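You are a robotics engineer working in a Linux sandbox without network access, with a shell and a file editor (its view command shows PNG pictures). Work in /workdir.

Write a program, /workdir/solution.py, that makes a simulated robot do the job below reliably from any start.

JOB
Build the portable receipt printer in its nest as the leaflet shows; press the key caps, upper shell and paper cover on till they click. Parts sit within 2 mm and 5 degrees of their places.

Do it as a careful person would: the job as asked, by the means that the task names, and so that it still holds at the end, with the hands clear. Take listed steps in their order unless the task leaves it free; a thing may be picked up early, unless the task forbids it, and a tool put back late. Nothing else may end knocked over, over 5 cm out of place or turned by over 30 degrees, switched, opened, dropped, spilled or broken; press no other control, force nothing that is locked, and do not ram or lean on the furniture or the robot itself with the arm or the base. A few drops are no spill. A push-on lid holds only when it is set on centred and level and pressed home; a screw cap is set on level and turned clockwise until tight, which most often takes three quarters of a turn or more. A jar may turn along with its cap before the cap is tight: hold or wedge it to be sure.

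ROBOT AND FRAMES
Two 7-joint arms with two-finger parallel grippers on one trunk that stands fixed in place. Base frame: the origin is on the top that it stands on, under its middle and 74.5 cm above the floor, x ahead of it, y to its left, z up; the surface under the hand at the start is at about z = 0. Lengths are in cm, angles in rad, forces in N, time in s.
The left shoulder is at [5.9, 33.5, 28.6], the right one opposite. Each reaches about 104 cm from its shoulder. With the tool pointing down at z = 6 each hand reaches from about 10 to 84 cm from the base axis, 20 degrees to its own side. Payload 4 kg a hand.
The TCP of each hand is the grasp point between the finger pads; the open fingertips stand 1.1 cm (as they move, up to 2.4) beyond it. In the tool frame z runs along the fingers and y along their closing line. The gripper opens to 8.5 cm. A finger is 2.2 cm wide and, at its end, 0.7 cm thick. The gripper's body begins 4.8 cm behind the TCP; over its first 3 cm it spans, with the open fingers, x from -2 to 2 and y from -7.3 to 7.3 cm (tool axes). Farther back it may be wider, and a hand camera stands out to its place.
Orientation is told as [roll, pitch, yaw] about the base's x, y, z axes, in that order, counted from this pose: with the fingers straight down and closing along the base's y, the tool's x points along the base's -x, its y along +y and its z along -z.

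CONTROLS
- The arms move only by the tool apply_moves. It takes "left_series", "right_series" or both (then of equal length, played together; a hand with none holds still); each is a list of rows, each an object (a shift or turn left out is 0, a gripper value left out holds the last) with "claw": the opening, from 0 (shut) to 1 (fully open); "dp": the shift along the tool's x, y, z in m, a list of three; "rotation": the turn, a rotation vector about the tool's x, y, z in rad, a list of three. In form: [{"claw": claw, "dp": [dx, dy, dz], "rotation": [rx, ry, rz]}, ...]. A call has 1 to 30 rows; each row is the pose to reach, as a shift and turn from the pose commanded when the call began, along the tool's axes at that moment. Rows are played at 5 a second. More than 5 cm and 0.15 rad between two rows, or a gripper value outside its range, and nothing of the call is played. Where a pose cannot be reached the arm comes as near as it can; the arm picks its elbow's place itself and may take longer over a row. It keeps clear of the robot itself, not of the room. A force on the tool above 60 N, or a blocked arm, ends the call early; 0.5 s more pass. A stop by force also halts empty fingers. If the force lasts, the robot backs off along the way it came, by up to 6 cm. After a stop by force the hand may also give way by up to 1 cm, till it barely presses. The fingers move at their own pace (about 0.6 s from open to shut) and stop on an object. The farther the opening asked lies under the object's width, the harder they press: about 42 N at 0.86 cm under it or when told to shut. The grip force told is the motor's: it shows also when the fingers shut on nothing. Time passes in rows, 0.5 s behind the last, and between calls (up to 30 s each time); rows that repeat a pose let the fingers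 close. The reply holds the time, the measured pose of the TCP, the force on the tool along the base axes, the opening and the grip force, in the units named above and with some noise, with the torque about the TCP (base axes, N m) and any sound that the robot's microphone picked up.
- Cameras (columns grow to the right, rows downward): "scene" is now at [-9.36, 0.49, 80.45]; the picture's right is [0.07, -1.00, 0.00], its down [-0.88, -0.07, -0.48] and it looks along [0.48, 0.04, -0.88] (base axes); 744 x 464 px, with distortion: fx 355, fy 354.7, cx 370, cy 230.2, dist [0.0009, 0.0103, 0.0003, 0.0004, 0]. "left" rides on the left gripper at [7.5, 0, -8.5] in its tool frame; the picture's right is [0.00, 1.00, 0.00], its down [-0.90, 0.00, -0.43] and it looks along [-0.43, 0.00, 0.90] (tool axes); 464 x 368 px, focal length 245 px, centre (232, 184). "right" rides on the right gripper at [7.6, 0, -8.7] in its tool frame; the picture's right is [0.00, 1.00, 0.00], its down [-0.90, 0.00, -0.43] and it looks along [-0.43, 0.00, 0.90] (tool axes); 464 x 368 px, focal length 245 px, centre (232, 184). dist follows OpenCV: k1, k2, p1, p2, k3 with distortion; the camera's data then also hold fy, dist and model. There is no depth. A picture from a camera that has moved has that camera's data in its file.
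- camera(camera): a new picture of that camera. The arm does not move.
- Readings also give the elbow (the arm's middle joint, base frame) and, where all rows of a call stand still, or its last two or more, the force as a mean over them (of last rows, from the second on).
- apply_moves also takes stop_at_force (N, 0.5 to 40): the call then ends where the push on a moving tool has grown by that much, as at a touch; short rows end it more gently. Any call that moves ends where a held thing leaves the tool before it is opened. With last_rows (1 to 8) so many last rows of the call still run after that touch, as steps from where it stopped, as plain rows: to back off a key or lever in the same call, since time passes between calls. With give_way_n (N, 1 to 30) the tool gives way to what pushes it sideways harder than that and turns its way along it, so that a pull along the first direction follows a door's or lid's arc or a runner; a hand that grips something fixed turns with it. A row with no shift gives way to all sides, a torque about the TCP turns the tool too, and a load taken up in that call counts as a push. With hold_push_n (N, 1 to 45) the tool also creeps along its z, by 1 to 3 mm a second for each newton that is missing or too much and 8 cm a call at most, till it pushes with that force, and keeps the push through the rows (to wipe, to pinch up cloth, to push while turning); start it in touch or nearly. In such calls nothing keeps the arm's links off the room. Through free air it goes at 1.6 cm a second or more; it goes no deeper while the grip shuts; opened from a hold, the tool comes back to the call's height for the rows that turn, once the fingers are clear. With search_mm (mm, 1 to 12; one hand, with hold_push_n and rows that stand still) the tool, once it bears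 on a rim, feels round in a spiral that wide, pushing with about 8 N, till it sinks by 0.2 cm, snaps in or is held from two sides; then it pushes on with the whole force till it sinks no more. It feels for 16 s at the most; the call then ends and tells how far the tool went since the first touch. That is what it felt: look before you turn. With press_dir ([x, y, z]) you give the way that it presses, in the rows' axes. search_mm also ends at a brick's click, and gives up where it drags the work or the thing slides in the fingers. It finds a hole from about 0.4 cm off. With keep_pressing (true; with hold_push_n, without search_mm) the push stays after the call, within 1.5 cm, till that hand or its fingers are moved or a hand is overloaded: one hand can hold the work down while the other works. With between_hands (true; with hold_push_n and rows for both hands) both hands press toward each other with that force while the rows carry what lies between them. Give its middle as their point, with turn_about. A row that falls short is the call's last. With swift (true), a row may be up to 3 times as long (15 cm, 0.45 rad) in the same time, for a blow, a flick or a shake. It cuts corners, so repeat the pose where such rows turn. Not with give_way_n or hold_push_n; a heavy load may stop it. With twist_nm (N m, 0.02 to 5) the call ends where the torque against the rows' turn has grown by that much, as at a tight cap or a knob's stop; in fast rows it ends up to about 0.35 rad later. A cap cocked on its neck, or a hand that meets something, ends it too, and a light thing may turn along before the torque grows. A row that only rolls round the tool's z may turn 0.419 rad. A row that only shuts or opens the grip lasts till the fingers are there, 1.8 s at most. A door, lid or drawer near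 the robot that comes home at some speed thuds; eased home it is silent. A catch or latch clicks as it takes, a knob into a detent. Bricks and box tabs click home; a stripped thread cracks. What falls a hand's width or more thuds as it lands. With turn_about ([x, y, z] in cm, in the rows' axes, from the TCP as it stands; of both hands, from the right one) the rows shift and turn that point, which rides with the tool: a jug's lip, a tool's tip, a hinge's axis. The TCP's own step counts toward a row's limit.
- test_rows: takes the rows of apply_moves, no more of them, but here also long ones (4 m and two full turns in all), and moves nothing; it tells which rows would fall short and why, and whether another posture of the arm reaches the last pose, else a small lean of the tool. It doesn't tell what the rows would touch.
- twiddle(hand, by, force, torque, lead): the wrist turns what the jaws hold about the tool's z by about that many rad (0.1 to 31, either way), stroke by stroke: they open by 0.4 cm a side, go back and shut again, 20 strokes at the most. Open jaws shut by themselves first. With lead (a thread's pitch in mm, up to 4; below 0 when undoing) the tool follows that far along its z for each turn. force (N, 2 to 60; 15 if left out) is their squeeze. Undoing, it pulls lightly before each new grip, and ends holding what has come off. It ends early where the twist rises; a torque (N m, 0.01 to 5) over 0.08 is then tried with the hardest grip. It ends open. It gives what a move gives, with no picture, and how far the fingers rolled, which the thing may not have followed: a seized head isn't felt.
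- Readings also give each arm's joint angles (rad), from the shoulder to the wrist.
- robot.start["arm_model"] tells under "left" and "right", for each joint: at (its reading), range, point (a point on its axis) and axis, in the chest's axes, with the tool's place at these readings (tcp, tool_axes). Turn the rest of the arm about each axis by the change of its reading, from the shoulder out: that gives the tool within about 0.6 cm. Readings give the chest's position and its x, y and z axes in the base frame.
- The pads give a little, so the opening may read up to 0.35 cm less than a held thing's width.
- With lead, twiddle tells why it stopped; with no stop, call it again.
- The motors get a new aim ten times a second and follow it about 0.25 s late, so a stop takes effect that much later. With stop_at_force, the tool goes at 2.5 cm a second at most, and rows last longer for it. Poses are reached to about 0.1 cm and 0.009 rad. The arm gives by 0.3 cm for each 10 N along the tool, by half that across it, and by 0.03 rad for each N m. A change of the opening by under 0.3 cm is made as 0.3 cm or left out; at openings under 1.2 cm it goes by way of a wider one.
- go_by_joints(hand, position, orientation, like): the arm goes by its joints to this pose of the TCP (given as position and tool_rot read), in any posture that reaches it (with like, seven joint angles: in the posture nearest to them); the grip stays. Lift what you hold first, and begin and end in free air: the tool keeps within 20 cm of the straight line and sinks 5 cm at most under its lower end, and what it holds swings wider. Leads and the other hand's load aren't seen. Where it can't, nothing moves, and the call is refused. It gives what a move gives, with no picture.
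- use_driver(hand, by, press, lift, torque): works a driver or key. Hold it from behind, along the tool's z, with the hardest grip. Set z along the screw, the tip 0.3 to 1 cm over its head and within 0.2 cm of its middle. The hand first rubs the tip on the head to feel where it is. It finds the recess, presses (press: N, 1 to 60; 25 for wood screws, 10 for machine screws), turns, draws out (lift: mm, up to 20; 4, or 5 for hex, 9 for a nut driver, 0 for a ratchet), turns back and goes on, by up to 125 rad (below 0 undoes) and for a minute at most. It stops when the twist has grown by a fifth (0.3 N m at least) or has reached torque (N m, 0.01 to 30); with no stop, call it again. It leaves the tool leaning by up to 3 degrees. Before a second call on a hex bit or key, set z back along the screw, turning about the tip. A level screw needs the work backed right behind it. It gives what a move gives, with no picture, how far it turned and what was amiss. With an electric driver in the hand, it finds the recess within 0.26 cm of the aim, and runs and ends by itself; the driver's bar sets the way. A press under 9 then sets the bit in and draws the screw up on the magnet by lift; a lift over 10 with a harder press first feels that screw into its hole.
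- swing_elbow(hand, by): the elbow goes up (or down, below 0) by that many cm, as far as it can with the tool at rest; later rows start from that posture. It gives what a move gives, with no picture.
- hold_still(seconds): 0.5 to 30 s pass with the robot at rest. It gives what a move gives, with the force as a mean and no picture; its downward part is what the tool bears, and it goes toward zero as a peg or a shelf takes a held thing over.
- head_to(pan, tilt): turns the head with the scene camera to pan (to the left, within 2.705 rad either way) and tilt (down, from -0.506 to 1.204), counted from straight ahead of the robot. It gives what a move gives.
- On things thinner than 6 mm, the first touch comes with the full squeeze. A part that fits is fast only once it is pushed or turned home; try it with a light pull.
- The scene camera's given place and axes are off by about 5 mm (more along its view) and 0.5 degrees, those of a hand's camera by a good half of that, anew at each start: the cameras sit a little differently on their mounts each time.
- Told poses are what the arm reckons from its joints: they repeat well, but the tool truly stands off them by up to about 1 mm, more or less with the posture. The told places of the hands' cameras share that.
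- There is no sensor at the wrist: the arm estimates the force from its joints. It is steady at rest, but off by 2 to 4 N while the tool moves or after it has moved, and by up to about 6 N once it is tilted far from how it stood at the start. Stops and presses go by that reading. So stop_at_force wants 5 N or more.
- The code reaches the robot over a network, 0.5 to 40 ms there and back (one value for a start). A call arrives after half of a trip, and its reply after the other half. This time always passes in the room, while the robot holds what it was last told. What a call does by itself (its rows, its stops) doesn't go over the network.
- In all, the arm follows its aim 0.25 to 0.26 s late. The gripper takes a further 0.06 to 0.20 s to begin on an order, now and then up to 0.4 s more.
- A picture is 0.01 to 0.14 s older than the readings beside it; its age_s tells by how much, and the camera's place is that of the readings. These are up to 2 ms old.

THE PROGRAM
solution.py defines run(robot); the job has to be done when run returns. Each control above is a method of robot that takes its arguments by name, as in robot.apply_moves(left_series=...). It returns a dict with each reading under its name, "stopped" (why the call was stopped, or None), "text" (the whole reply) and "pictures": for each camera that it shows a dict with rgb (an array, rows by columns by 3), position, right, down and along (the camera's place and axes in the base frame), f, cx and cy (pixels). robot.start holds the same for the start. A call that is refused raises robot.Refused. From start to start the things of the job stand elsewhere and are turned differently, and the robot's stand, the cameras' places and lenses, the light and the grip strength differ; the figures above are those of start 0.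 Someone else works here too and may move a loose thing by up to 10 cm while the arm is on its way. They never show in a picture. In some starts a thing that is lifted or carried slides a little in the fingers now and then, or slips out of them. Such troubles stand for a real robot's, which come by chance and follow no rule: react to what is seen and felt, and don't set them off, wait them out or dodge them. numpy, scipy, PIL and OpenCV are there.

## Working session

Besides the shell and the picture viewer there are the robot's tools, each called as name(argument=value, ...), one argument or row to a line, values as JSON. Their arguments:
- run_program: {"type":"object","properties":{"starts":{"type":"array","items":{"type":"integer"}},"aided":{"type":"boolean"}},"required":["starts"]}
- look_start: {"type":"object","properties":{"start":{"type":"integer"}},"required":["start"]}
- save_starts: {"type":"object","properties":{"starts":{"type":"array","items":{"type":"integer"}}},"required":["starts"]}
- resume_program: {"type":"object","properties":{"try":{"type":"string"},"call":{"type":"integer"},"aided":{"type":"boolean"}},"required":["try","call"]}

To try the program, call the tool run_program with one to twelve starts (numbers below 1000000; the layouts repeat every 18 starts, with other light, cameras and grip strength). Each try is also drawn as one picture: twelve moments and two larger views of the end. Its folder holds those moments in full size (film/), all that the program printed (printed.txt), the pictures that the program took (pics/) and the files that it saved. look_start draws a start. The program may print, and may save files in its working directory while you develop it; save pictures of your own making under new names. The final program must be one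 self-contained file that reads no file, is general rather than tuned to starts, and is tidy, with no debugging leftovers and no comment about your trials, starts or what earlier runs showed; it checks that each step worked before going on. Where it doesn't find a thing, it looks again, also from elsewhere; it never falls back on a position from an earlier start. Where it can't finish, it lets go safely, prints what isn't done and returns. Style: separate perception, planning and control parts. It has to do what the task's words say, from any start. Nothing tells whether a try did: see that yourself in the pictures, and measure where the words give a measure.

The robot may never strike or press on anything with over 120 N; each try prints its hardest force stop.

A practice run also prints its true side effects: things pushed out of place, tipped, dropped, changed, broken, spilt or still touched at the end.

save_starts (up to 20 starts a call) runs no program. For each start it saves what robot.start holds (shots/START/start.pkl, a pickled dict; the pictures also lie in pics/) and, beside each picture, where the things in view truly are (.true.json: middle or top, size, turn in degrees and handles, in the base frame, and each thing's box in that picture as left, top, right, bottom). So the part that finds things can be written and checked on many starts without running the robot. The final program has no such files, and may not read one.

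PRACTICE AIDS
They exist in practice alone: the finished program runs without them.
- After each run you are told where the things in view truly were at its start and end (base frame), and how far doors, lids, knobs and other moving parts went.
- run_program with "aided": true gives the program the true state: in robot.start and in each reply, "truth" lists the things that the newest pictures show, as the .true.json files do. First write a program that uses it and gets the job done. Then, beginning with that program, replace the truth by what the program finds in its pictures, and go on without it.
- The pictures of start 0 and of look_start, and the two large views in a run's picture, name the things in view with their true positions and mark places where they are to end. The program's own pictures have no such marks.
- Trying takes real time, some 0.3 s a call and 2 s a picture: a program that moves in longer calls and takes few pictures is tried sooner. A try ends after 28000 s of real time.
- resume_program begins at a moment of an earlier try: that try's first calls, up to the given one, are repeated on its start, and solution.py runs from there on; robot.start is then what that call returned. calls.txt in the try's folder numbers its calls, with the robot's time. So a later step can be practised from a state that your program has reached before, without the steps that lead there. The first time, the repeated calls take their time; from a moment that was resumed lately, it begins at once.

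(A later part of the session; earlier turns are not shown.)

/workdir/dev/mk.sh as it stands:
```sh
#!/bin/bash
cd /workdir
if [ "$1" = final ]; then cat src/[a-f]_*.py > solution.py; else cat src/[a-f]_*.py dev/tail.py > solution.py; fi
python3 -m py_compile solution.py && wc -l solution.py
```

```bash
    def paint_hull(''')
open(p,'w').write(s)
F
cat > src/e_control.py <<'F'


# ======================================================================== control

class Arm:
    """Moves one arm and takes pictures with its camera. `readings` is shared with the other arm."""

    def __init__(self, robot, side, limb, readings):
        self.robot, self.side, self.limb, self.readings = robot, side, limb, readings
        self.mount = inverse(self.tool) @ told_camera(robot.start["pictures"][side])
        self.load = None
        self.clicks = 0

    def reading(self, name):
        return np.array(self.readings[f"{self.side}_{name}"], float)

    @property
    def tool(self):
        roll, pitch, yaw = self.reading("tool_rot")
        return pose_at(*self.reading("position"), yaw, pitch, roll) @ FINGERS_DOWN

    @property
    def opening(self):
        return float(self.reading("opening"))

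    @property
    def sense(self):
        return 1 if self.side == "left" else -1

    @property
    def polar(self):
        """The arm's polar pose, with the winding counted as its last joint has it."""
        polar = self.limb.polar(self.tool)
        by_joint = PI - self.sense * self.reading("joint angles")[6]
        polar[3] = by_joint + wrapped(polar[3] - by_joint)
        return polar

    @property
    def spheres(self):
        return self.limb.spheres(self.tool, hand_spheres(self.opening, self.load), self.reading("elbow"))

    @property
    def floor(self):
        """The least height at which the TCP travels."""
        lowest = placed(self.load.pose, SHAPES[self.load.name].corners)[:, 2].max() if self.load else 0.0
        return CRUISE + max(fingertip(0), lowest)

    def above(self, tool):
        return raised(tool, max(self.floor - tool[2, 3], 3.0))

    def series(self, steps):
        """The rows for (pose, opening) steps, with turns that go on growing past half a turn."""
        rows, turn = [], np.zeros(3)
        for pose, opening in steps:
            twist = twist_between(self.tool, pose)
            turn = min((twist[3:] + 2 * PI * k * unit(twist[3:]) for k in (0, -1)), key=lambda t: np.linalg.norm(t - turn))
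            if np.linalg.norm(turn) > 5.2:
                break
            rows.append({"dp": (twist[:3] / 100).tolist(), "rotation": turn.tolist()})
            if opening is not None:
                rows[-1]["claw"] = float(np.clip(opening / FULL_OPENING, 0, 1))
        return {f"{self.side}_series": rows}

    def order(self, control, **arguments):
        """Calls one of the robot's controls. Tells whether it ran to its end."""
        try:
            reply = control(**arguments)
        except self.robot.Refused as refusal:
            raise Trouble(f"the {self.side} arm refused a move ({refusal})") from None
        self.readings.update(reply)
        self.clicks += "snap" in reply["text"].partition("heard")[2]
        return not reply["stopped"] and "out of reach" not in reply["text"]

    def play(self, steps, **options):
        """Goes through (pose, opening) steps. Tells whether it got to the last one without a stop."""
        return all(self.order(self.robot.apply_moves, **self.series(steps[done:done + 30]), **options)
                   for done in range(0, len(steps), 30))

    def can_play(self, steps):
        try:
            reply = self.robot.test_rows(**self.series(steps[::-1][::len(steps) // 30 + 1][::-1]))
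        except self.robot.Refused:
            return True
        return "every row is in reach" in reply["text"]

    def go(self, *legs, **options):
        """Goes straight along each leg: (pose, longest step) or (pose, longest step, opening)."""
        steps, pose = [], self.tool
        for goal, step, *opening in legs:
            twist = twist_between(pose, goal)
            count = int(max(np.linalg.norm(twist[:3]) / step, np.linalg.norm(twist[3:]) / 0.135)) + 1
            steps += [(twisted(pose, twist * (k + 1) / count), opening[0] if opening else None) for k in range(count)]
            pose = goal
        return self.play(steps, **options)

    def rise(self):
        """Goes straight up to the travelling height."""
        if self.tool[2, 3] < self.floor - 0.3:
            self.go((raised(self.tool, 1.2), 0.6), (self.above(self.tool), 2.5))

    def set_opening(self, opening):
        return self.play([(self.tool, opening)] * 2)

    def push(self, force, **options):
        self.play([(self.tool, None)] * (2 if options else 6), hold_push_n=force, **options)

    def raise_elbow(self):
        try:
            self.order(self.robot.swing_elbow, hand=self.side, by=30)
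        except Trouble:
            pass

    def unwind(self):
        """Gets the upper arm out of a twisted posture, with the tool at a safe height. Tells whether there was one."""
        if abs(self.reading("joint angles")[2]) < 1.25:
            return False
        self.go((raised(self.tool, max(self.floor + 8 - self.tool[2, 3], 0)), 3))
        bearing, winding = self.polar[[0, 3]]
        like = [-self.sense * bearing, 0.4, 0.0, 1.6, 0.0, 1.3, self.sense * (PI - winding)]
        return self.order(self.robot.go_by_joints, hand=self.side, position=self.reading("position").tolist(),
                          orientation=self.reading("tool_rot").tolist(), like=[float(angle) for angle in like])

    def look(self):
        view = View(self.robot.camera(camera=self.side)["pictures"][self.side], self.tool @ self.mount)
        view.hide_fingers(self.tool, self.opening)
        view.balance(self.tool[:3, 3], 20)
        return view


class Mover:
    """Takes the two arms about the room along the planner's ways."""

    def __init__(self, robot, planner):
        self.planner = planner
        readings = dict(robot.start)
        self.arms = {side: Arm(robot, side, planner.limbs[side], readings) for side in SIDES}

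    def travel(self, arm, goal, opening=None, then=()):
        """Takes a clear way to the goal, if the arm can also reach the poses that follow."""
        for _ in range(2):
            hand = hand_spheres(max(arm.opening, opening or 0), arm.load)
            ways = self.planner.ways(arm.side, arm.polar, arm.limb.polar(goal), hand, arm.floor,
                                     self.arms[other_side(arm.side)].spheres)
            for way in islice(ways, 0, 9, 2):
                if arm.can_play([(tool, opening) for tool in (*way, *then)]):
                    if not arm.play([(tool, opening) for tool in (*way, way[-1])]):
                        raise Trouble(f"the {arm.side} arm was stopped on its way")
                    return True
            if not arm.unwind():
                break
        return False

    def make_room(self, arm, tools):
        """Parks the other arm, unless it is clear already of this one's work at and between the poses."""
        idle = self.arms[other_side(arm.side)]
        polar = [arm.polar] + [arm.limb.polar(tool) for tool in tools]
        sweep = np.concatenate([np.linspace(a, b, 6) for a, b in zip(polar, polar[1:])])
        busy = arm.limb.spheres(arm.limb.tools(sweep), hand_spheres(FULL_OPENING)).reshape(-1, 4)
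        if mutual_gaps(idle.spheres, busy) < 9:
            self.park(idle, busy)

    def park(self, arm, busy):
        return any(self.travel(arm, arm.limb.tools(polar)[0]) for polar in self.planner.parking(arm.side, arm.polar, busy)[:5])

    def visit(self, arm, tool, then=(), later=()):
        """Takes an open, empty hand to a pose, with the other arm out of its way there and at the `later` poses."""
        self.make_room(arm, [tool, *later])
        return self.travel(arm, tool, FULL_OPENING, then)

    def withdraw(self, point):
        """Takes both hands well away from a point of the bench."""
        for arm in self.arms.values():
            if np.linalg.norm(arm.tool[:2, 3] - point[:2]) < 30:
                self.park(arm, beads(point, point + [0, 0, 40], 14, 4))
F
cat > src/f_job.py <<'F'


# ======================================================================== the job

GOOD_FIT = 0.42
LANDMARKS = ("nest", "upper shell", "lower shell", "board", "printer module", "battery")
IN_PLACE = np.array([0.15, 0.15, 0.02, 0.002, 0.002, 0.012])
IN_HAND = np.array([0.25, 0.06, 0.15, 0.004, 0.04, 0.012])


class Lookout:
    """Keeps the places of the things up to date, and goes looking for those that are missing."""

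    def __init__(self, robot, planner, mover):
        self.robot, self.planner, self.mover = robot, planner, mover
        self.things = planner.things
        self.seated = []
        self.sure = set()           # the things that a hand camera has seen where they are thought to be
        self.leads = {}             # other places where the head camera may have seen a thing
        self.overview = None

    @property
    def loose(self):
        return [name for name in STEPS if name in self.things and name not in self.seated]

    def around(self, point, reach, *skipped):
        """The things near a point, as (shape, pose) pairs."""
        return [(SHAPES[name], pose) for name, pose in self.things.items() if name not in (*skipped, "board rest")
                and np.linalg.norm(pose[:2, 3] - point[:2]) < reach + SHAPES[name].radius]

    def beside(self, name):
        return self.around(self.things[name][:3, 3], SHAPES[name].radius + 4, name)

    # ---- with the head camera

    def read_overview(self, picture):
        """Takes the things that have no place yet from a picture of the whole bench."""
        view = View(picture)
        view.hide_spheres(TRUNK)
        for arm in self.mover.arms.values():
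            view.hide_spheres(np.concatenate([arm.spheres, arm.limb.column]))
        view.balance(np.array([25.0, 0, 0]), 45)
        for name in SEARCH_ORDER:
            if name not in self.things and (name == "nest" or "nest" in self.things):
                finds = sightings(view, name, self.things)
                self.leads[name] = [pose[:3, 3] for _, pose in finds[:4]]
                if finds and finds[0][0] > (0.2 if name in (*STEPS, "leaflet") else 0.25):
                    self.things[name] = finds[0][1]
            if name in TALL and name in self.things:
                view.hidden |= view.outlines([(SHAPES[name], self.things[name])])
        self.overview = view

    def look_round(self, pan):
        self.robot.head_to(pan=float(pan), tilt=1.15)
        self.read_overview(self.robot.camera(camera="scene")["pictures"]["scene"])

    def survey(self):
        """Finds the nest and the room, measures how the hand cameras sit, and has a close look at each part."""
        self.read_overview(self.robot.start["pictures"]["scene"])
        for arm in self.mover.arms.values():
            arm.raise_elbow()
        for pan in (0.0, 0.9, -0.9):
            if "leaflet" not in self.things:
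                self.look_round(pan)
        if "nest" not in self.things:
            raise Trouble("the nest is nowhere to be seen")
        for arm in self.mover.arms.values():
            self.calibrate(arm)
        for name in STEPS:
            if name not in self.sure:
                self.find(name)

    # ---- with the hand cameras

    def calibrate(self, arm):
        """Finds how the hand's camera sits, from three views of a large thing."""
        windings = (1.4, PI, 2 * PI - 1.4)[::1 if arm.polar[3] < PI else -1]
        for name in (name for name in LANDMARKS if name in self.things):
            choices = [self.planner.viewpoints(arm.side, self.things[name][:3, 3], height, winding)
                       for winding, height in zip(windings, (9.5, 17, 9.5))]
            if not all(tools and tools[0][0] < 4 for tools in choices):
                continue
            views = [arm.look() for tools in choices if any(self.mover.visit(arm, tool) for _, tool in tools[:3])]
            if len(views) < 3:
                continue
            twist, found = calibrate(views, SHAPES[name], self.things[name], self.beside(name))
            if found.quality > 0.55:
                arm.mount = twisted(arm.mount, twist)
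                self.settle(name, found.pose)
                self.refresh(views[1])
                return

    def settle(self, name, pose):
        """Notes where a hand camera has seen a thing. The first such thing shows how far the head camera is off."""
        if not self.sure:
            error = (pose - self.things[name])[:3, 3] * [1, 1, 0]
            self.things.update({other: shifted(place, error) for other, place in self.things.items()})
            self.overview.camera = shifted(self.overview.camera, error)
        self.things[name] = pose
        self.sure.add(name)
        if name == "board" and pose[2, 3] > 1 and "board rest" not in self.things:
            self.things["board rest"] = raised(pose, -pose[2, 3])

    def spot(self, view, name, point, reach=12.0):
        """Looks in a picture for a loose thing near a point, and notes its pose if it is there."""
        shape, others = SHAPES[name], self.around(point, reach + 4, name)
        fits = [best_fit(view, shape, search(view, shape, point, reach, others), others)]
        if name in self.things:
            fits.append(best_fit(view, shape, [(1.0, self.things[name])], others))
        solid = [other for other in self.sure if other != name and other in self.things]
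        fits = [found for found in fits if found.quality > GOOD_FIT and view.share(shape, found.pose) > 0.45
                and all(thing_gap(name, found.pose, other, self.things[other]) > -0.35 for other in solid)]
        if fits:
            self.settle(name, max(fits, key=lambda found: found.quality).pose)
        return bool(fits)

    def refresh(self, view, skip=None):
        """Checks the loose things that should be in full view, and follows those that have been moved."""
        for name in (*self.loose, "cradle"):
            shape, pose = SHAPES[name], self.things.get(name)
            if name == skip or pose is None or view.share(shape, pose) < 0.9 or view.depth(pose[:3, 3]) > 30:
                continue
            if name not in self.sure or fit(view, shape, pose, self.beside(name)).quality < GOOD_FIT:
                if not self.spot(view, name, pose[:3, 3], 12.0 if name in self.sure else 4.0):
                    self.sure.discard(name)

    def view_of(self, point):
        """A picture of a point of the bench from the hand that gets there best, if any does."""
        choices = [(cost + 0.04 * np.linalg.norm(arm.tool[:3, 3] - tool[:3, 3]), arm, tool) for arm in self.mover.arms.values()
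                   for cost, tool in self.planner.viewpoints(arm.side, point, 15, arm.polar[3])[:3]]
        for _, arm, tool in sorted(choices, key=first):
            if self.mover.visit(arm, tool):
                return arm.look()

    def haunts(self, name):
        """Points at which to look for a part: where it was, where the head camera may see it, and then everywhere."""
        last = self.things.get(name, self.things["nest"])[:3, 3]
        if name in self.things:
            yield last
            del self.things[name]
        for pan in (None, np.arctan2(last[1], last[0] + 16)):
            if pan is not None:
                self.mover.withdraw(last)
                self.look_round(pan)
            yield from (point for point in self.leads.pop(name, []) if np.linalg.norm(point - last) > 4)
            self.things.pop(name, None)
        yield from self.planner.sweep(last)

    def find(self, name):
        """Looks for a loose part till a hand camera has seen it clearly."""
        self.sure.discard(name)
        for point in self.haunts(name):
            view = self.view_of(point)
            if view:
                found = self.spot(view, name, point, 14.0)
                self.refresh(view, name)
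                if found:
                    return True
        return False


class Job:
    """Mounts the parts one by one."""

    def __init__(self, robot):
        self.things = {}
        self.planner = Planner(robot.start, self.things)
        self.mover = Mover(robot, self.planner)
        self.lookout = Lookout(robot, self.planner, self.mover)
        self.arms, self.seated = self.mover.arms, self.lookout.seated
        self.busy_side = None
        self.failed_picks = []

    # ---- choosing what to do

    def plans(self, name, due):
        """The plans for a part, the best first. Only one that is due goes to its seat."""
        def cost(plan):
            arm = self.arms[plan.side]
            failures = sum(np.abs(twist_between(plan.pick, pick) * [1, 1, 1, 3, 3, 3]).max() < 1 for pick in self.failed_picks)
            return (plan.cost + 0.2 * abs(arm.limb.polar(plan.pick)[3] - arm.polar[3]) + (plan.side != self.busy_side)
                    + 4 * failures)

        plans = self.planner.direct(name, self.things[name]) if due else []
        if min(map(cost, plans), default=np.inf) > 9:
            staged = self.planner.staged(name, self.lookout.overview.is_bare, due)
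            plans += [plan._replace(cost=plan.cost + 4) for plan in staged]
        return sorted(plans, key=cost)

    def next_part(self, name):
        """The part to take in hand now: the one that is due, or one that is in its way."""
        if name not in self.lookout.sure and not self.lookout.find(name):
            raise Trouble(f"the {name} is nowhere to be seen")
        for other in self.lookout.loose:
            if other != name and thing_gap(name, self.planner.seat_of(name), other, self.things[other]) < 0.3:
                return other
        if not self.plans(name, True):
            for gap, other in self.planner.neighbours(name, self.lookout.loose):
                if gap < 4 and self.plans(other, False):
                    return other
        return name

    # ---- taking a part

    def approach(self, name, due):
        """Brings the fingers close over the part and makes sure how it lies. Gives the plan for it."""
        seen_from = None
        for _ in range(6):
            for plan in self.plans(name, due)[:8]:
                arm = self.arms[plan.side]
                hover = arm.above(plan.pick)
                twist = twist_between(arm.tool, hover)
                if seen_from is arm and np.linalg.norm(twist[:3]) < 2.0 and np.linalg.norm(twist[3:]) < 0.25:
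                    return plan
                if self.mover.visit(arm, hover, [plan.pick], [arm.above(plan.goal @ plan.hold)]):
                    break
                self.failed_picks.append(plan.pick)
            else:
                raise Trouble(f"no hand can get at the {name}")
            self.busy_side, view = arm.side, arm.look()
            seen_from = arm if self.lookout.spot(view, name, self.things[name][:3, 3]) else None
            self.lookout.refresh(view, name)
            if not seen_from and not self.lookout.find(name):
                break
        raise Trouble(f"the {name} is not where it was seen")

    def take(self, name, plan):
        arm, before = self.arms[plan.side], self.things[name]
        clearance = before[2, 3] + SHAPES[name].top + fingertip(plan.opening) + 0.8 - plan.pick[2, 3]
        arm.go((arm.above(plan.pick), 2), (raised(plan.pick, max(clearance, 2.5)), 1.2, plan.opening))
        still = best_fit(arm.look(), SHAPES[name], [(1.0, before)], self.lookout.beside(name))
        if still.quality < 0.3 or np.abs(placed(still.pose, SHAPES[name].corners) - placed(before, SHAPES[name].corners)).max() > 0.25:
            raise Trouble(f"the {name} has moved")
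        self.failed_picks.append(plan.pick)
        if not arm.go((plan.pick, 0.5), stop_at_force=8):
            raise Trouble(f"the fingers met something beside the {name}")
        arm.set_opening(plan.grip.width - 0.9)
        if not -0.45 < arm.opening - plan.grip.width < 0.25:
            arm.set_opening(plan.opening)
            raise Trouble(f"the fingers did not close on the {name} as they should")
        self.failed_picks.pop()
        off = twist_between(plan.pick, arm.tool) * [1, 0, 1, 0, 1, 0]
        arm.load = Load(name, inverse(twisted(plan.hold, off)), plan.grip)
        del self.things[name]
        arm.rise()
        self.check_load(arm)

    def check_load(self, arm):
        if arm.opening < arm.load.grip.width - 0.55 or "left the" in (arm.readings["stopped"] or ""):
            name = arm.load.name
            below = arm.tool @ arm.load.pose
            self.things[name] = SHAPES[name].lying(*below[:2, 3], heading(below), 0.0)
            self.lookout.sure.discard(name)
            arm.load = None
            raise Trouble(f"the {name} slipped out of the fingers")

    # ---- putting it down

    def let_go(self, arm, spare):
        name, pose, grip = arm.load
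        self.things[name], arm.load = arm.tool @ pose, None
        hover = arm.above(arm.tool)
        arm.go((arm.tool, 1, max(grip.width + spare, 1.3)), (raised(arm.tool, 1.2), 0.7), (hover, 2.5), (hover, 1, FULL_OPENING))

    def set_down(self, arm, plans):
        name = arm.load.name
        for plan in sorted(plans, key=first)[:8]:
            put = plan.goal @ plan.hold
            self.mover.make_room(arm, [arm.above(put)])
            if self.mover.travel(arm, arm.above(put), then=[put]):
                self.check_load(arm)
                arm.go((raised(put, 1.6), 1.5), (raised(put, 1.2), 0.4))
                arm.go((raised(put, -0.4), 0.25), stop_at_force=6)
                self.let_go(arm, 1.0)
                self.things[name] = plan.goal
                return
        raise Trouble(f"there is no way to set the {name} down")

    def free_hands(self):
        """Lifts the hands clear, and sets down what they hold."""
        for arm in self.arms.values():
            try:
                if arm.load:
                    self.check_load(arm)
                    arm.rise()
                    name, pose, grip = arm.load
                    held = Plan(0.0, arm.side, grip, inverse(pose), arm.opening, arm.tool, None, False)
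                    is_bare = self.lookout.overview.is_bare
                    self.set_down(arm, self.planner.via_bench(name, [held], is_bare, name == STEPS[len(self.seated)])
                                  or self.planner.via_bench(name, [held], is_bare, False))
            except Trouble:
                pass
            arm.rise()

    # ---- seating it

    def line_up(self, arm, turn):
        """Measures the part in the hand and its host; gives the tool's pose that seats the part."""
        name, pose, grip = arm.load
        shape, host = SHAPES[name], SHAPES[name].seat.host
        put = self.planner.seat_of(name) @ turn @ inverse(pose)
        ahead = placed(pose, shape.corners)[:, 0].max()
        if not self.mover.travel(arm, arm.above(put) @ pose_at(x=-np.clip(1.3 * (ahead - 1.3), 0, 6)), then=[put]):
            raise Trouble(f"there is no way to bring the {name} to its place")
        self.check_load(arm)
        view, expected = arm.look(), arm.tool @ pose
        held = fit(view, shape, expected, self.lookout.around(put[:3, 3], 12), IN_HAND, arm.tool @ pose_at(z=fingertip(grip.width)))
        base = fit(view, SHAPES[host], self.things[host], self.lookout.beside(host) + [(shape, held.pose)], IN_PLACE)
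        if base.quality > GOOD_FIT:
            self.things[host] = base.pose
        return self.planner.seat_of(name) @ turn @ inverse(pose)

    def lower_into(self, arm, put):
        """Lowers the part into its guides. Tells whether it went all the way."""
        seat = SHAPES[arm.load.name].seat
        gate = seat.lead - seat.slide
        arm.go((arm.above(put), 3), (raised(put, gate + 0.8), 1.5), (raised(put, gate + 0.4), 0.25))
        arm.go((raised(put, gate + 0.3), 0.2), (raised(put, 0 if seat.slide else -0.45), 0.2), stop_at_force=6)
        self.check_load(arm)
        return arm.tool[2, 3] - put[2, 3] < (0.4 if seat.press else 0.2)

    def press_home(self, arm, name):
        """Presses on a part with shut fingers."""
        spot = placed(self.things[name], SHAPES[name].seat.press)
        tool = shifted(arm.tool, spot + [0, 0, fingertip(0)] - arm.tool[:3, 3])
        arm.go((arm.above(tool), 3, 0.0), (raised(tool, 1.0), 1.5))
        arm.go((raised(tool, -0.5), 0.25), stop_at_force=6)
        clicks = arm.clicks
        for force in (15, 28, 40):
            if arm.clicks == clicks:
                arm.push(force)
        arm.rise()
        arm.set_opening(FULL_OPENING)

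    def insert(self, name, plan):
        arm, shape, seat = self.arms[plan.side], SHAPES[name], SHAPES[name].seat
        turn, clicks = inverse(self.planner.seat_of(name)) @ plan.goal, arm.clicks
        for attempt in range(3):
            put = self.line_up(arm, turn)
            if self.lower_into(arm, put):
                break
            if attempt and not seat.press:
                arm.push(8, search_mm=3)
                if arm.tool[2, 3] - put[2, 3] < 0.2:
                    break
            arm.rise()
        else:
            raise Trouble(f"the {name} does not go into its place")
        for force in (12, 22) if seat.press else ():
            if arm.clicks == clicks:
                arm.push(force)
        self.let_go(arm, 0.5)
        self.things[name] = raised(self.planner.seat_of(name) @ turn, -seat.slide)
        if seat.press and arm.clicks == clicks:
            self.press_home(arm, name)
        found = fit(arm.look(), shape, self.things[name], self.lookout.beside(name), np.array([0.2, 0.2, 0.1, 0.01, 0.01, 0.03]))
        self.seated.append(name)

    # ---- the whole

    def mount(self, name):
        """Tries to get a part into its seat till it is there."""
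        trouble = Trouble(f"the {name} could not be brought to its place")
        self.failed_picks.clear()
        for _ in range(10):
            try:
                part = self.next_part(name)
                plan = self.approach(part, part == name)
                self.take(part, plan)
                if plan.final:
                    return self.insert(name, plan)
                self.set_down(self.arms[plan.side], [plan])
            except Trouble as latest:
                trouble = latest
                self.free_hands()
        raise trouble

    def run(self):
        try:
            self.lookout.survey()
            for name in STEPS:
                self.mount(name)
        except Trouble as trouble:
            print(f"Stopped: {trouble}. Not mounted: {', '.join(STEPS[len(self.seated):])}.")
        if "nest" in self.things:
            self.mover.withdraw(self.things["nest"][:3, 3])


def run(robot):
    Job(robot).run()
F
cat > dev/tail.py <<'F'


# ------------------------------------------------------------------------ dev harness
import pickle, os, time, traceback
np.set_printoptions(precision=2, suppress=True, linewidth=200)
exec(open('/workdir/dev/names.py').read())
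CFG = {}
exec(open('/workdir/dev/cfg.py').read(), CFG)
LOG = open('log.txt', 'w')
def log(*a):
    print(*a, file=LOG, flush=True)
class Spy:
    def __init__(s, r):
        s.r = r; s.start = r.start; s.Refused = r.Refused; s.n = CFG.get('CALL', 0); s.truth = {}; s.pics = 0; s.last = dict(r.start); s.note(r.start)
    def note(s, rep):
        for t in rep.get('truth') or []:
            s.truth[NAMES.get(t['name'], t['name'])] = t
    def __getattr__(s, k):
        def call(**kw):
            s.n += 1
            try: rep = getattr(s.r, k)(**kw)
            except s.r.Refused as e: log('  [%d] REFUSED' % s.n, k, str(e)[:300]); raise
            s.note(rep); s.last.update({a: b for a, b in rep.items() if a != 'pictures'})
            if k in ('apply_moves', 'swing_elbow', 'go_by_joints'):
                side = kw.get('hand') or ('left' if 'left_series' in kw else 'right'); rows = kw.get(side + '_series', ())
                extra = [l for l in rep['text'].splitlines() if not l.startswith(('left_', 'right_', 'clock', 'chest', 'head', 'stopped in')) and 'joints allow a turn' not in l]
                j = rep[side + '_joint angles']
                log('  [%d] %.1f %s %s %s' % (s.n, rep['clock'], side[0], 'n%d' % len(rows) if rows else k, ' '.join('%s=%s' % (a[:5], b) for a, b in kw.items() if 'series' not in a and rows)), rep[side + '_position'], 'yaw %.2f' % rep[side + '_tool_rot'][2], 'F', rep[side + '_wrist_force'], 'o', rep[side + '_opening'], 'j %.1f %.1f %.1f %.1f' % (j[0], j[1], j[2], j[6]), (rep['stopped'] or '').split('; the commanded')[0].replace('the force on the tool changed by as much as was asked', 'FORCE'), ' | '.join(extra)[:400])
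            elif k == 'test_rows':
                if 'every row' not in rep['text']: log('  [%d] test' % s.n, rep['text'][:200].replace('\n', ' '))
            elif k == 'camera':
                s.pic = rep['pictures'][kw['camera']]; s.seen = rep.get('truth'); log('  [%d] picture %s #%d' % (s.n, kw['camera'], len(VIEWS))); s.pics += 1
            else: log('  [%d]' % s.n, k, kw)
            return rep
        return call
VIEWS = []
def shape_name(shape): return [n for n in SHAPES if SHAPES[n] is shape][0]
def vs_truth(n, pose):
    t = JOB.spy.truth.get(n); sh = SHAPES[n]
    if not t: return ''
    return 'vs truth %s %.1f%s' % (placed(pose, sh.middle) - t['centre'], np.degrees(wrapped((heading(pose) - np.radians(t['yaw'])) * sh.fold) / max(sh.fold, 1)), ' tilt %d' % t['tilt'] if t.get('tilt') and n != 'roll' else '')
_fit = fit; DEPTH = [0]
def fit(view, shape, guess, *a, **k):
    f = _fit(view, shape, guess, *a, **k)
    if DEPTH[0] or not hasattr(view, 'rec'): return f
    n = shape_name(shape); d = twist_between(guess, f.pose)
    log('      fit %s q%.2f n%d' % (n, f.quality, f.count), d[:3], np.degrees(d[3:]).round(1), vs_truth(n, f.pose), '| guess', vs_truth(n, guess)[9:])
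    view.rec['fits'].append((n, guess, f.pose, f.quality, [(shape_name(s), p) for s, p in (a[0] if a else ())], a[1:]))
    return f
_best_fit = best_fit
def best_fit(view, shape, *a, **k):
    DEPTH[0] += 1
    try: f = _best_fit(view, shape, *a, **k)
    finally: DEPTH[0] -= 1
    n = shape_name(shape); log('      best %s q%.2f n%d' % (n, f.quality, f.count), f.pose[:3, 3], vs_truth(n, f.pose) if f.count else '')
    return f
_calibrate = calibrate
def calibrate(views, shape, *a):
    r = _calibrate(views, shape, *a); log('      calibrated on', shape_name(shape), r[0][:3], np.degrees(r[0][3:]), 'q%.2f' % r[1].quality, r[1].pose[:3, 3], '%.1f' % np.degrees(heading(r[1].pose))); return r
_look = Arm.look
def look(arm, *a, **k):
    v = _look(arm, *a, **k)
    v.rec = dict(pic=JOB.spy.pic, side=arm.side, tool=arm.tool, opening=arm.opening, mount=arm.mount, load=arm.load and (arm.load[0], arm.load[1], tuple(arm.load[2])), things=dict(JOB.things), seated=list(JOB.seated), truth=JOB.spy.seen, fits=[], call=JOB.spy.n, step=getattr(JOB, 'step', None))
    VIEWS.append(v.rec); return v
Arm.look = look
def show(x):
    if isinstance(x, Plan): return '%s cost %.1f grip %s open %.1f tilt %.2f final %s' % (x.side, x.cost, np.round(x.grip[:5], 2), x.opening, np.arccos(min(1, -x.pick[2, 2])), x.final)
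    return x if isinstance(x, str) else x.side if isinstance(x, Arm) else str(x) if isinstance(x, np.ndarray) and x.shape == (3,) else ''
def traced(cls, name):
    f = getattr(cls, name)
    def g(self, *a, **k):
        log('%s %s' % (name, ' '.join(map(show, a))))
        try: return f(self, *a, **k)
        except Trouble as t:
            if not hasattr(t, 'told'): t.told = 1; log('   TROUBLE in', name, t)
            raise
    setattr(cls, name, g)
for _c, _ns in ((Job, 'next_part approach take insert set_down let_go free_hands press_home'), (Lookout, 'calibrate find view_of look_round'), (Mover, 'park withdraw')):
    for _n in _ns.split(): traced(_c, _n)
_ro = Lookout.read_overview
def read_overview(self, *a):
    t = time.process_time(); old = set(self.things); _ro(self, *a); log('overview %.0fs' % (time.process_time() - t))
    for n in SEARCH_ORDER:
        if n not in old: log('     ', n, self.things[n][:2, 3] if n in self.things else 'MISSING', vs_truth(n, self.things[n]) if n in self.things else '', len(self.leads.get(n, ())))
Lookout.read_overview = read_overview
_li = Job.lower_into
def lower_into(self, arm, put):
    r = _li(self, arm, put); d = twist_between(put, arm.tool); log('      lowered', r, d[:3], np.degrees(d[3:]).round(1)); return r
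Job.lower_into = lower_into
_mount = Job.mount
def mount(self, name):
    if name in self.seated: return
    self.step = name; L = self.lookout
    pickle.dump(dict(things=self.things, seated=self.seated, mounts={s: a.mount for s, a in self.arms.items()}, busy=self.busy_side, start={k: self.spy.start[k] for k in ('arm_model', 'chest axes', 'chest position')}, sure=L.sure, leads=L.leads, overview={k: v for k, v in L.overview.__dict__.items() if k not in ('known_slopes', 'rgb')}), open('state_%d.pkl' % self.spy.n, 'wb'))
    log('==== %s at call %d' % (name, self.spy.n))
    if name == CFG.get('STOP'): raise SystemExit
    return _mount(self, name)
Job.mount = mount
if CFG.get('RESUME'):
    ST = pickle.load(open(CFG['RESUME'], 'rb'))
    def survey(self):
        self.things.update(ST['things']); self.seated += ST['seated']; JOB.busy_side = ST['busy']; self.sure |= ST['sure']; self.leads = ST['leads']
        self.overview = View.__new__(View); self.overview.__dict__.update(ST['overview'])
        for s, a in JOB.arms.items(): a.mount = ST['mounts'][s]
    Lookout.survey = survey
if CFG.get('PATCH'): exec(open(CFG['PATCH']).read())
def run(robot):
    global JOB
    spy = Spy(robot)
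    if CFG.get('RESUME'):
        now = spy.start if 'left_position' in spy.start else robot.hold_still(seconds=0.5)
        spy.start = dict(now, **ST['start']); spy.start['pictures'] = pickle.load(open('/workdir/shots/1/start.pkl', 'rb'))['pictures']
    JOB = Job(spy); JOB.spy = spy
    try: JOB.run()
    except SystemExit: pass
    except Exception: traceback.print_exc(); log(traceback.format_exc())
    finally:
        pickle.dump(VIEWS, open('views.pkl', 'wb')); log('END seated', len(JOB.seated), 'clock', spy.last.get('clock'), 'pics', spy.pics, 'cpu %.0f' % time.process_time())
F
echo "STOP='jack'" > dev/cfg.py; cat dev/names.py; bash dev/mk.sh; grep -n "take lower" -A6 runs/012_start12/log.txt | cut -c1-150
```

```text
battery        n14 bad 0  err med 0.011 max 0.018 ang med 0.14 max 0.5 q min 0.56 med 0.75 sc min 0.56 med 0.64 t 0.6
board          n24 bad 0  err med 0.008 max 0.019 ang med 0.03 max 0.1 q min 0.67 med 0.82 sc min 0.45 med 0.58 t 1.4
cover          n25 bad 0  err med 0.014 max 0.096 ang med 0.12 max 0.8 q min 0.57 med 0.85 sc min 0.40 med 0.58 t 0.5
display        n38 bad 2  err med 0.011 max 0.097 ang med 0.20 max 1.8 q min 0.50 med 0.83 sc min 0.26 med 0.53 t 1.6
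       24 45 [-2.78 -4.95  0.  ] 2.8 q0.26 s0.11
       24 46 [-1.31 -5.97 -0.  ] -58.2 q0.21 s0.09
green cap      n46 bad 0  err med 0.020 max 0.062 ang med 0.00 max 0.0 q min 0.50 med 0.79 sc min 0.51 med 0.62 t 0.2
jack           n20 bad 0  err med 0.013 max 0.032 ang med 0.57 max 3.7 q min 0.56 med 0.71 sc min 0.23 med 0.48 t 2.4
lower shell    n14 bad 0  err med 0.023 max 0.045 ang med 0.03 max 0.1 q min 0.77 med 0.83 sc min 0.52 med 0.60 t 2.7
printer module n20 bad 0  err med 0.019 max 0.056 ang med 0.07 max 0.6 q min 0.64 med 0.71 sc min 0.47 med 0.56 t 1.1
red cap        n57 bad 1  err med 0.017 max 0.084 ang med 0.00 max 0.0 q min 0.50 med 0.77 sc min 0.38 med 0.65 t 0.3
       24 35 [-0.31 -0.8   0.  ] 0.0 q0.62 s0.73
roll           n28 bad 0  err med 0.033 max 0.092 ang med 0.29 max 0.7 q min 0.67 med 0.80 sc min 0.45 med 0.64 t 0.6
upper shell    n16 bad 0  err med 0.011 max 0.027 ang med 0.03 max 0.1 q min 0.79 med 0.90 sc min 0.58 med 0.66 t 1.3
NAMES={'grey lower shell':'lower shell','blue battery pack':'battery','charging jack':'jack','yellow-labelled printer module':'printer module','green control board':'board','display module':'display','white paper roll':'roll','green key cap':'green cap','red key cap':'red cap','orange upper shell':'upper shell','smoked paper cover':'cover','leaflet':'leaflet','roll cradle':'cradle','black parts bin':'black bin','yellow parts bin':'yellow bin','board rest':'board rest','nest':'nest'}
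def true_pose(t):
    n=NAMES[t['name']]; c=t['centre']; y=np.radians(t['yaw']); sh=SHAPES[n]
    if n=='leaflet': return pose_at(c[0],c[1],0,y)@pose_at(0,-9.5,0,roll=sh.lean)
    return sh.lying(c[0],c[1],y,max(0,round(c[2]-sh.half[2],1)) if n in('board','roll') else 0)
1767 solution.py
23:take lower shell left cost 0.7 grip [ 4.28 -2.1   1.12  0.    0.24] open 2.0 final True
24-  [15] 20.4 l n12 {'stop_at_force': 8} [33.19, 31.29, 3.56] yaw 1.58 F [-1.1, 2.7, 0.8] o 2.04 j3 -0.2 j7 1.1  left joints allow a turn about the t
25-        err [-0.07  0.01  0.03] [-0.26 -0.25  0.06]
26-  [16] 21.7 l n2  [33.23, 31.3, 3.55] yaw 1.58 F [0.8, 2.0, 0.2] o 0.24 j3 -0.2 j7 1.1  left joints allow a turn about the tool's z of: [2.967, -5.
27-        err [ 0.04  0.01 -0.01] [ 0. -0. -0.]
28-  [17] 23.4 l n6  [33.18, 31.26, 10.27] yaw 1.58 F [-0.9, 0.2, -1.2] o 0.24 j3 -0.3 j7 1.3  left joints allow a turn about the tool's z of: [3.142,
29-        err [-0.05 -0.04  0.1 ] [0.06 0.   0.  ]
```

```bash
cd /workdir; python3 - <<'F'
p='src/f_job.py'; s=open(p).read()
s=s.replace('''        if not self.sure:
            error''','''        if not self.sure and name in self.things:
            error''')
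open(p,'w').write(s)
F
echo "STOP='jack'" > dev/cfg.py; bash dev/mk.sh
```

```text
1767 solution.py
```

run_program(
  starts=[108,111,113,115],
  aided=true,
)

```text
start 108: the program ran to its end; ended at 126 s after 65 calls; force stops 0; side effects: none; picture: runs/015_start108/film.png
truly, at the start (base frame, cm): grey lower shell middle [30.9, 15.9, 1.4], turned -65.0 degrees; blue battery pack middle [10.6, 23.9, 1.0], turned 155.0 degrees; charging jack middle [14.1, 1.2, 0.6], turned -116.0 degrees; yellow-labelled printer module middle [51.9, 28.5, 1.6], turned 73.0 degrees; green control board middle [46.1, 14.9, 1.9], turned -98.0 degrees; display module middle [27.7, -29.5, 0.6], turned 11.0 degrees; white paper roll middle [18.1, -21.1, 1.5], turned 102.0 degrees; green key cap middle [11.4, -26.7, 0.6], turned -148.0 degrees; red key cap middle [32.5, -5.9, 0.6], turned 136.0 degrees; orange upper shell middle [38.1, -13.3, 1.3], turned -90.0 degrees; smoked paper cover middle [25.2, -10.3, 0.6], turned 109.0 degrees; leaflet middle [61.7, -0.3, 13.3], turned -90.0 degrees; roll cradle middle [25.3, -21.8, 0.6], turned -84.0 degrees; black parts bin middle [65.8, -49.0, 3.8], turned -90.0 degrees
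truly, at the end (base frame, cm): grey lower shell middle [31.8, 1.0, 2.2], turned -90.0 degrees; blue battery pack middle [10.6, 23.9, 1.0], turned 155.0 degrees; charging jack middle [14.1, 1.2, 0.6], turned -116.0 degrees; yellow-labelled printer module middle [51.9, 28.5, 1.6], turned 73.0 degrees; green control board middle [46.1, 14.9, 1.9], turned -98.0 degrees; display module middle [27.7, -29.5, 0.6], turned 11.0 degrees; white paper roll middle [18.1, -21.1, 1.5], turned 102.0 degrees; green key cap middle [11.4, -26.7, 0.6], turned -148.0 degrees; red key cap middle [32.5, -5.9, 0.6], turned 136.0 degrees; orange upper shell middle [38.1, -13.3, 1.3], turned -90.0 degrees; smoked paper cover middle [25.2, -10.3, 0.6], turned 109.0 degrees; roll cradle middle [25.3, -21.8, 0.6], turned -84.0 degrees; leaflet middle [61.7, -0.3, 13.3], turned -90.0 degrees

start 111: the program ran to its end; ended at 201 s after 84 calls; force stops 0; side effects: none; picture: runs/015_start111/film.png
truly, at the start (base frame, cm): grey lower shell middle [22.8, 10.5, 1.4], turned 101.0 degrees; blue battery pack middle [16.3, 26.3, 1.0], turned 115.0 degrees; charging jack middle [21.6, 34.4, 0.6], turned -82.0 degrees; yellow-labelled printer module middle [41.8, 33.3, 1.6], turned 149.0 degrees; green control board middle [38.3, 10.5, 1.9], turned -93.0 degrees; display module middle [39.3, -8.3, 0.6], turned 163.0 degrees; white paper roll middle [17.8, -37.3, 1.5], turned 78.0 degrees; green key cap middle [0.0, -13.3, 0.6], turned 83.0 degrees; red key cap middle [17.3, -9.1, 0.6], turned 48.0 degrees; orange upper shell middle [26.6, -17.3, 1.3], turned -86.0 degrees; smoked paper cover middle [42.7, -32.8, 0.6], turned 63.0 degrees; leaflet middle [57.4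, 2.8, 13.3], turned -91.0 degrees; roll cradle middle [26.8, -31.0, 0.6], turned -90.0 degrees; black parts bin middle [60.8, -54.0, 3.8], turned -90.0 degrees
truly, at the end (base frame, cm): grey lower shell middle [26.8, -4.0, 2.2], turned -90.0 degrees; blue battery pack middle [16.3, 26.3, 1.0], turned 115.0 degrees; charging jack middle [21.6, 34.4, 0.6], turned -82.0 degrees; yellow-labelled printer module middle [41.8, 33.3, 1.6], turned 149.0 degrees; green control board middle [38.3, 10.5, 1.9], turned -93.0 degrees; display module middle [39.3, -8.3, 0.6], turned 163.0 degrees; white paper roll middle [17.8, -37.3, 1.5], turned 78.0 degrees; green key cap middle [0.0, -13.3, 0.6], turned 83.0 degrees; red key cap middle [17.3, -9.1, 0.6], turned 48.0 degrees; orange upper shell middle [26.6, -17.3, 1.3], turned -86.0 degrees; smoked paper cover middle [42.7, -32.8, 0.6], turned 63.0 degrees; board rest middle [38.3, 10.5, 0.7], turned -93.0 degrees; leaflet middle [57.4, 2.8, 13.3], turned -91.0 degrees; roll cradle middle [26.8, -31.0, 0.6], turned -90.0 degrees

start 113: the program ran to its end; ended at 124 s after 50 calls; force stops 0; side effects: none; picture: runs/015_start113/film.png
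truly, at the start (base frame, cm): grey lower shell middle [32.4, 14.3, 1.4], turned -50.0 degrees; blue battery pack middle [15.0, -7.6, 1.0], turned 10.0 degrees; charging jack middle [11.0, 1.4, 0.6], turned -175.0 degrees; yellow-labelled printer module middle [-7.2, -11.6, 1.6], turned -177.0 degrees; green control board middle [-0.4, 19.4, 1.9], turned 94.0 degrees; display module middle [15.2, 35.4, 0.6], turned 75.0 degrees; white paper roll middle [9.3, 63.1, 1.5], turned -134.0 degrees; green key cap middle [-1.2, 30.8, 0.6], turned 56.0 degrees; red key cap middle [3.8, 60.2, 0.6], turned -27.0 degrees; orange upper shell middle [34.7, 43.8, 1.3], turned -124.0 degrees; smoked paper cover middle [24.8, 62.2, 0.6], turned -7.0 degrees
truly, at the end (base frame, cm): grey lower shell middle [32.4, 14.3, 1.4], turned -50.0 degrees; blue battery pack middle [15.0, -7.6, 1.0], turned 10.0 degrees; charging jack middle [11.0, 1.4, 0.6], turned -175.0 degrees; yellow-labelled printer module middle [-7.2, -11.6, 1.6], turned -177.0 degrees; green control board middle [-0.4, 19.4, 1.9], turned 94.0 degrees; display module middle [15.2, 35.4, 0.6], turned 75.0 degrees; white paper roll middle [9.3, 63.1, 1.5], turned -134.0 degrees; green key cap middle [-1.2, 30.8, 0.6], turned 56.0 degrees; red key cap middle [3.8, 60.2, 0.6], turned -27.0 degrees; orange upper shell middle [34.7, 43.8, 1.3], turned -124.0 degrees; smoked paper cover middle [24.8, 62.2, 0.6], turned -7.0 degrees; roll cradle middle [13.2, 51.0, 0.6], turned 90.0 degrees; yellow parts bin middle [-20.8, -28.0, 3.8], turned 90.0 degrees
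Stopped: the right arm was stopped on its way. Not mounted: lower shell, jack, battery, printer module, board, red cap, green cap, display, upper shell, roll, cover.

start 115: the program ran to its end; ended at 110 s after 39 calls; force stops 1, the hardest at 63 N; side effects: mp leaflet is still touched; picture: runs/015_start115/film.png
truly, at the start (base frame, cm): grey lower shell middle [34.5, 19.7, 1.4], turned -119.0 degrees; blue battery pack middle [52.2, 19.8, 1.0], turned 43.0 degrees; charging jack middle [35.8, -1.0, 0.6], turned -108.0 degrees; yellow-labelled printer module middle [45.9, 30.7, 1.6], turned 142.0 degrees; green control board middle [42.0, 7.1, 1.9], turned -133.0 degrees; display module middle [10.5, 2.7, 0.6], turned -133.0 degrees; white paper roll middle [4.8, 8.5, 1.5], turned 133.0 degrees; green key cap middle [14.4, -12.8, 0.6], turned 156.0 degrees; red key cap middle [30.1, -0.9, 0.6], turned -135.0 degrees; orange upper shell middle [-12.7, -7.4, 1.3], turned 64.0 degrees; smoked paper cover middle [15.8, -5.0, 0.6], turned -45.0 degrees; leaflet middle [42.0, -16.4, 13.3], turned -136.0 degrees; yellow parts bin middle [84.0, 19.2, 3.8], turned -135.0 degrees
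truly, at the end (base frame, cm): grey lower shell middle [34.5, 19.7, 1.4], turned -119.0 degrees; blue battery pack middle [52.2, 19.8, 1.0], turned 43.0 degrees; charging jack middle [35.8, -1.0, 0.6], turned -108.0 degrees; yellow-labelled printer module middle [45.9, 30.7, 1.6], turned 142.0 degrees; green control board middle [42.0, 7.1, 1.9], turned -133.0 degrees; display module middle [10.5, 2.7, 0.6], turned -133.0 degrees; white paper roll middle [4.8, 8.5, 1.5], turned 133.0 degrees; green key cap middle [14.4, -12.8, 0.6], turned 156.0 degrees; red key cap middle [30.1, -0.9, 0.6], turned -135.0 degrees; orange upper shell middle [-12.7, -7.4, 1.3], turned 64.0 degrees; smoked paper cover middle [15.8, -5.0, 0.6], turned -45.0 degrees; leaflet middle [45.6, -21.2, 14.4], turned -135.0 degrees; board rest middle [42.0, 7.1, 0.7], turned -133.0 degrees; roll cradle middle [4.1, -12.6, 0.6], turned -135.0 degrees
Stopped: the right arm was stopped on its way. Not mounted: lower shell, jack, battery, printer module, board, red cap, green cap, display, upper shell, roll, cover.
```

```bash
cd /workdir; cut -c1-230 runs/015_start115/log.txt | tail -75
```

```text
  [2] 33.2 r swing_elbow  [37.39, -4.37, 32.0] yaw -0.00 F [0.4, 0.0, 0.2] o 8.51 j 0.6 0.3 -0.1 2.4  right hand out of reach, approached as far as the arm can: row 1
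look_round 
  [3] head_to {'pan': 0.0, 'tilt': 1.15}
  [4] picture scene #0
overview 11s
      leaflet MISSING  0
      black bin MISSING  1
      jack MISSING  2
look_round 
  [5] head_to {'pan': 0.9, 'tilt': 1.15}
  [6] picture scene #0
overview 10s
      leaflet MISSING  0
      black bin MISSING  1
      jack MISSING  3
look_round 
  [7] head_to {'pan': -0.9, 'tilt': 1.15}
  [8] picture scene #0
overview 7s
      leaflet MISSING  0
      black bin MISSING  1
      jack MISSING  3
calibrate left
park right 
  [10] 67.2 r n6  [42.8, -17.45, 23.98] yaw -0.60 F [0.7, 0.3, -0.9] o 8.51 j 0.4 0.3 0.0 2.1  
  [12] 69.6 l n9  [23.65, 7.19, 9.43] yaw 0.52 F [-0.8, -0.7, 0.7] o 8.51 j 0.6 0.4 -0.4 1.3  
  [13] picture left #0
  [15] 72.8 l n13  [23.79, 7.16, 17.12] yaw 2.10 F [-0.2, -1.1, -1.6] o 8.51 j 0.9 0.2 -0.1 0.0  
  [16] picture left #1
  [18] 76.1 l n13  [23.73, 7.19, 9.38] yaw -2.62 F [0.5, 0.1, 1.5] o 8.51 j 1.1 0.4 0.2 -1.3  
  [19] picture left #2
      best nest q0.78 n81 [23.62  6.8  -0.41] 
      best nest q0.76 n81 [23.62  6.8  -0.41] 
      best nest q0.82 n83 [22.98  6.98 -0.52] 
      best nest q0.87 n89 [22.72  6.32 -0.41] 
      calibrated on nest [-0.09 -0.4  -0.58] [-0.33  0.28  0.18] q0.86 [23.17  6.55 -0.  ] -135.3
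      best red cap q0.61 n14 [30.06 -1.02 -0.  ] vs truth [-0.04 -0.12 -0.01] 0.0
      best red cap q0.61 n14 [30.06 -1.02 -0.  ] vs truth [-0.04 -0.12 -0.01] 0.0
      best green cap q0.83 n19 [ 14.3  -12.72  -0.  ] vs truth [-0.1   0.08 -0.01] 0.0
      best green cap q0.83 n19 [ 14.3  -12.72  -0.  ] vs truth [-0.1   0.08 -0.01] 0.0
      best cover q0.83 n19 [15.74 -4.94 -0.  ] vs truth [-0.06  0.06 -0.02] -0.3
      best cover q0.83 n19 [15.74 -4.94 -0.  ] vs truth [-0.06  0.06 -0.02] -0.3
calibrate right
park left 
  [21] 83.2 l n9  [45.16, 25.05, 24.11] yaw -1.85 F [-1.3, -1.1, -1.0] o 8.51 j 0.7 0.3 0.6 -1.3  
  [23] 85.5 r n9  [23.24, 6.61, 9.52] yaw -0.00 F [-1.0, -1.4, 1.0] o 8.51 j 1.1 0.6 -0.2 1.9  
  [24] picture right #3
  [26] 89.6 r n17  [23.21, 6.58, 17.02] yaw -2.09 F [0.0, 0.0, 1.1] o 8.51 j 1.4 0.5 0.4 0.1  
  [27] picture right #4
  [29] 92.8 r n13  [23.12, 6.55, 9.49] yaw 2.61 F [0.4, -0.8, 0.3] o 8.51 j 1.7 0.7 0.7 -1.1  
  [30] picture right #5
      best nest q0.84 n81 [23.14  6.58 -0.21] 
      best nest q0.82 n81 [23.14  6.58 -0.21] 
      best nest q0.86 n89 [23.35  6.58 -0.24] 
      best nest q0.84 n79 [23.2   6.4  -0.19] 
      calibrated on nest [-0.05 -0.06 -0.16] [-0.58 -0.11  0.01] q0.86 [23.2  6.5 -0. ] -135.0
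      fit red cap q0.80 n21 [ 0.1   0.13 -0.  ] [-0. -0. -0.] vs truth [ 0.07  0.01 -0.01] 0.0 | guess [-0.04 -0.12 -0.01] 0.0
      best roll q0.72 n14 [4.68 8.55 0.  ] vs truth [-0.12  0.05  0.  ] -0.3
      best roll q0.72 n14 [4.68 8.55 0.  ] vs truth [-0.12  0.05  0.  ] -0.6
find lower shell
view_of [34.44 19.84  0.  ]
park right 
  [32] 99.6 r n4  [17.68, -3.22, 13.01] yaw 2.65 F [0.4, 0.5, -0.8] o 8.51 j 1.9 0.4 0.9 -1.2  
  [34] 101.2 l n5  [34.4, 19.89, 14.96] yaw -2.09 F [0.8, 0.0, -0.2] o 8.51 j 0.8 0.3 0.5 -1.3  
  [35] picture left #6
      best lower shell q0.88 n182 [34.44 19.71 -0.  ] vs truth [-0.06  0.01 -0.26] -0.3
      best lower shell q0.88 n182 [34.44 19.71 -0.  ] vs truth [-0.06  0.01 -0.26] -0.3
find jack
view_of [ 47.25 -32.     0.  ]
  [37] 107.3 r n11  [42.34, -18.15, 16.36] yaw 1.72 F [-3.8, 1.3, 5.8] o 8.48 j 1.0 0.6 1.1 -1.0 stopped in row 10 (right hand): the force on the tool passed its limit at 63 N (the readings are from after the stop) stops so far: 1
   TROUBLE in view_of the right arm was stopped on its way
withdraw [23.2  6.5 -0. ]
park left 
  [39] 110.4 l n12  [23.25, 59.96, 13.0] yaw -0.65 F [-0.2, -0.6, -0.1] o 8.51 j -0.3 0.4 0.9 -1.0  stops so far: 1, the hardest at 63 N
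END seated 0 clock 110.4 pics 10 cpu 80
```

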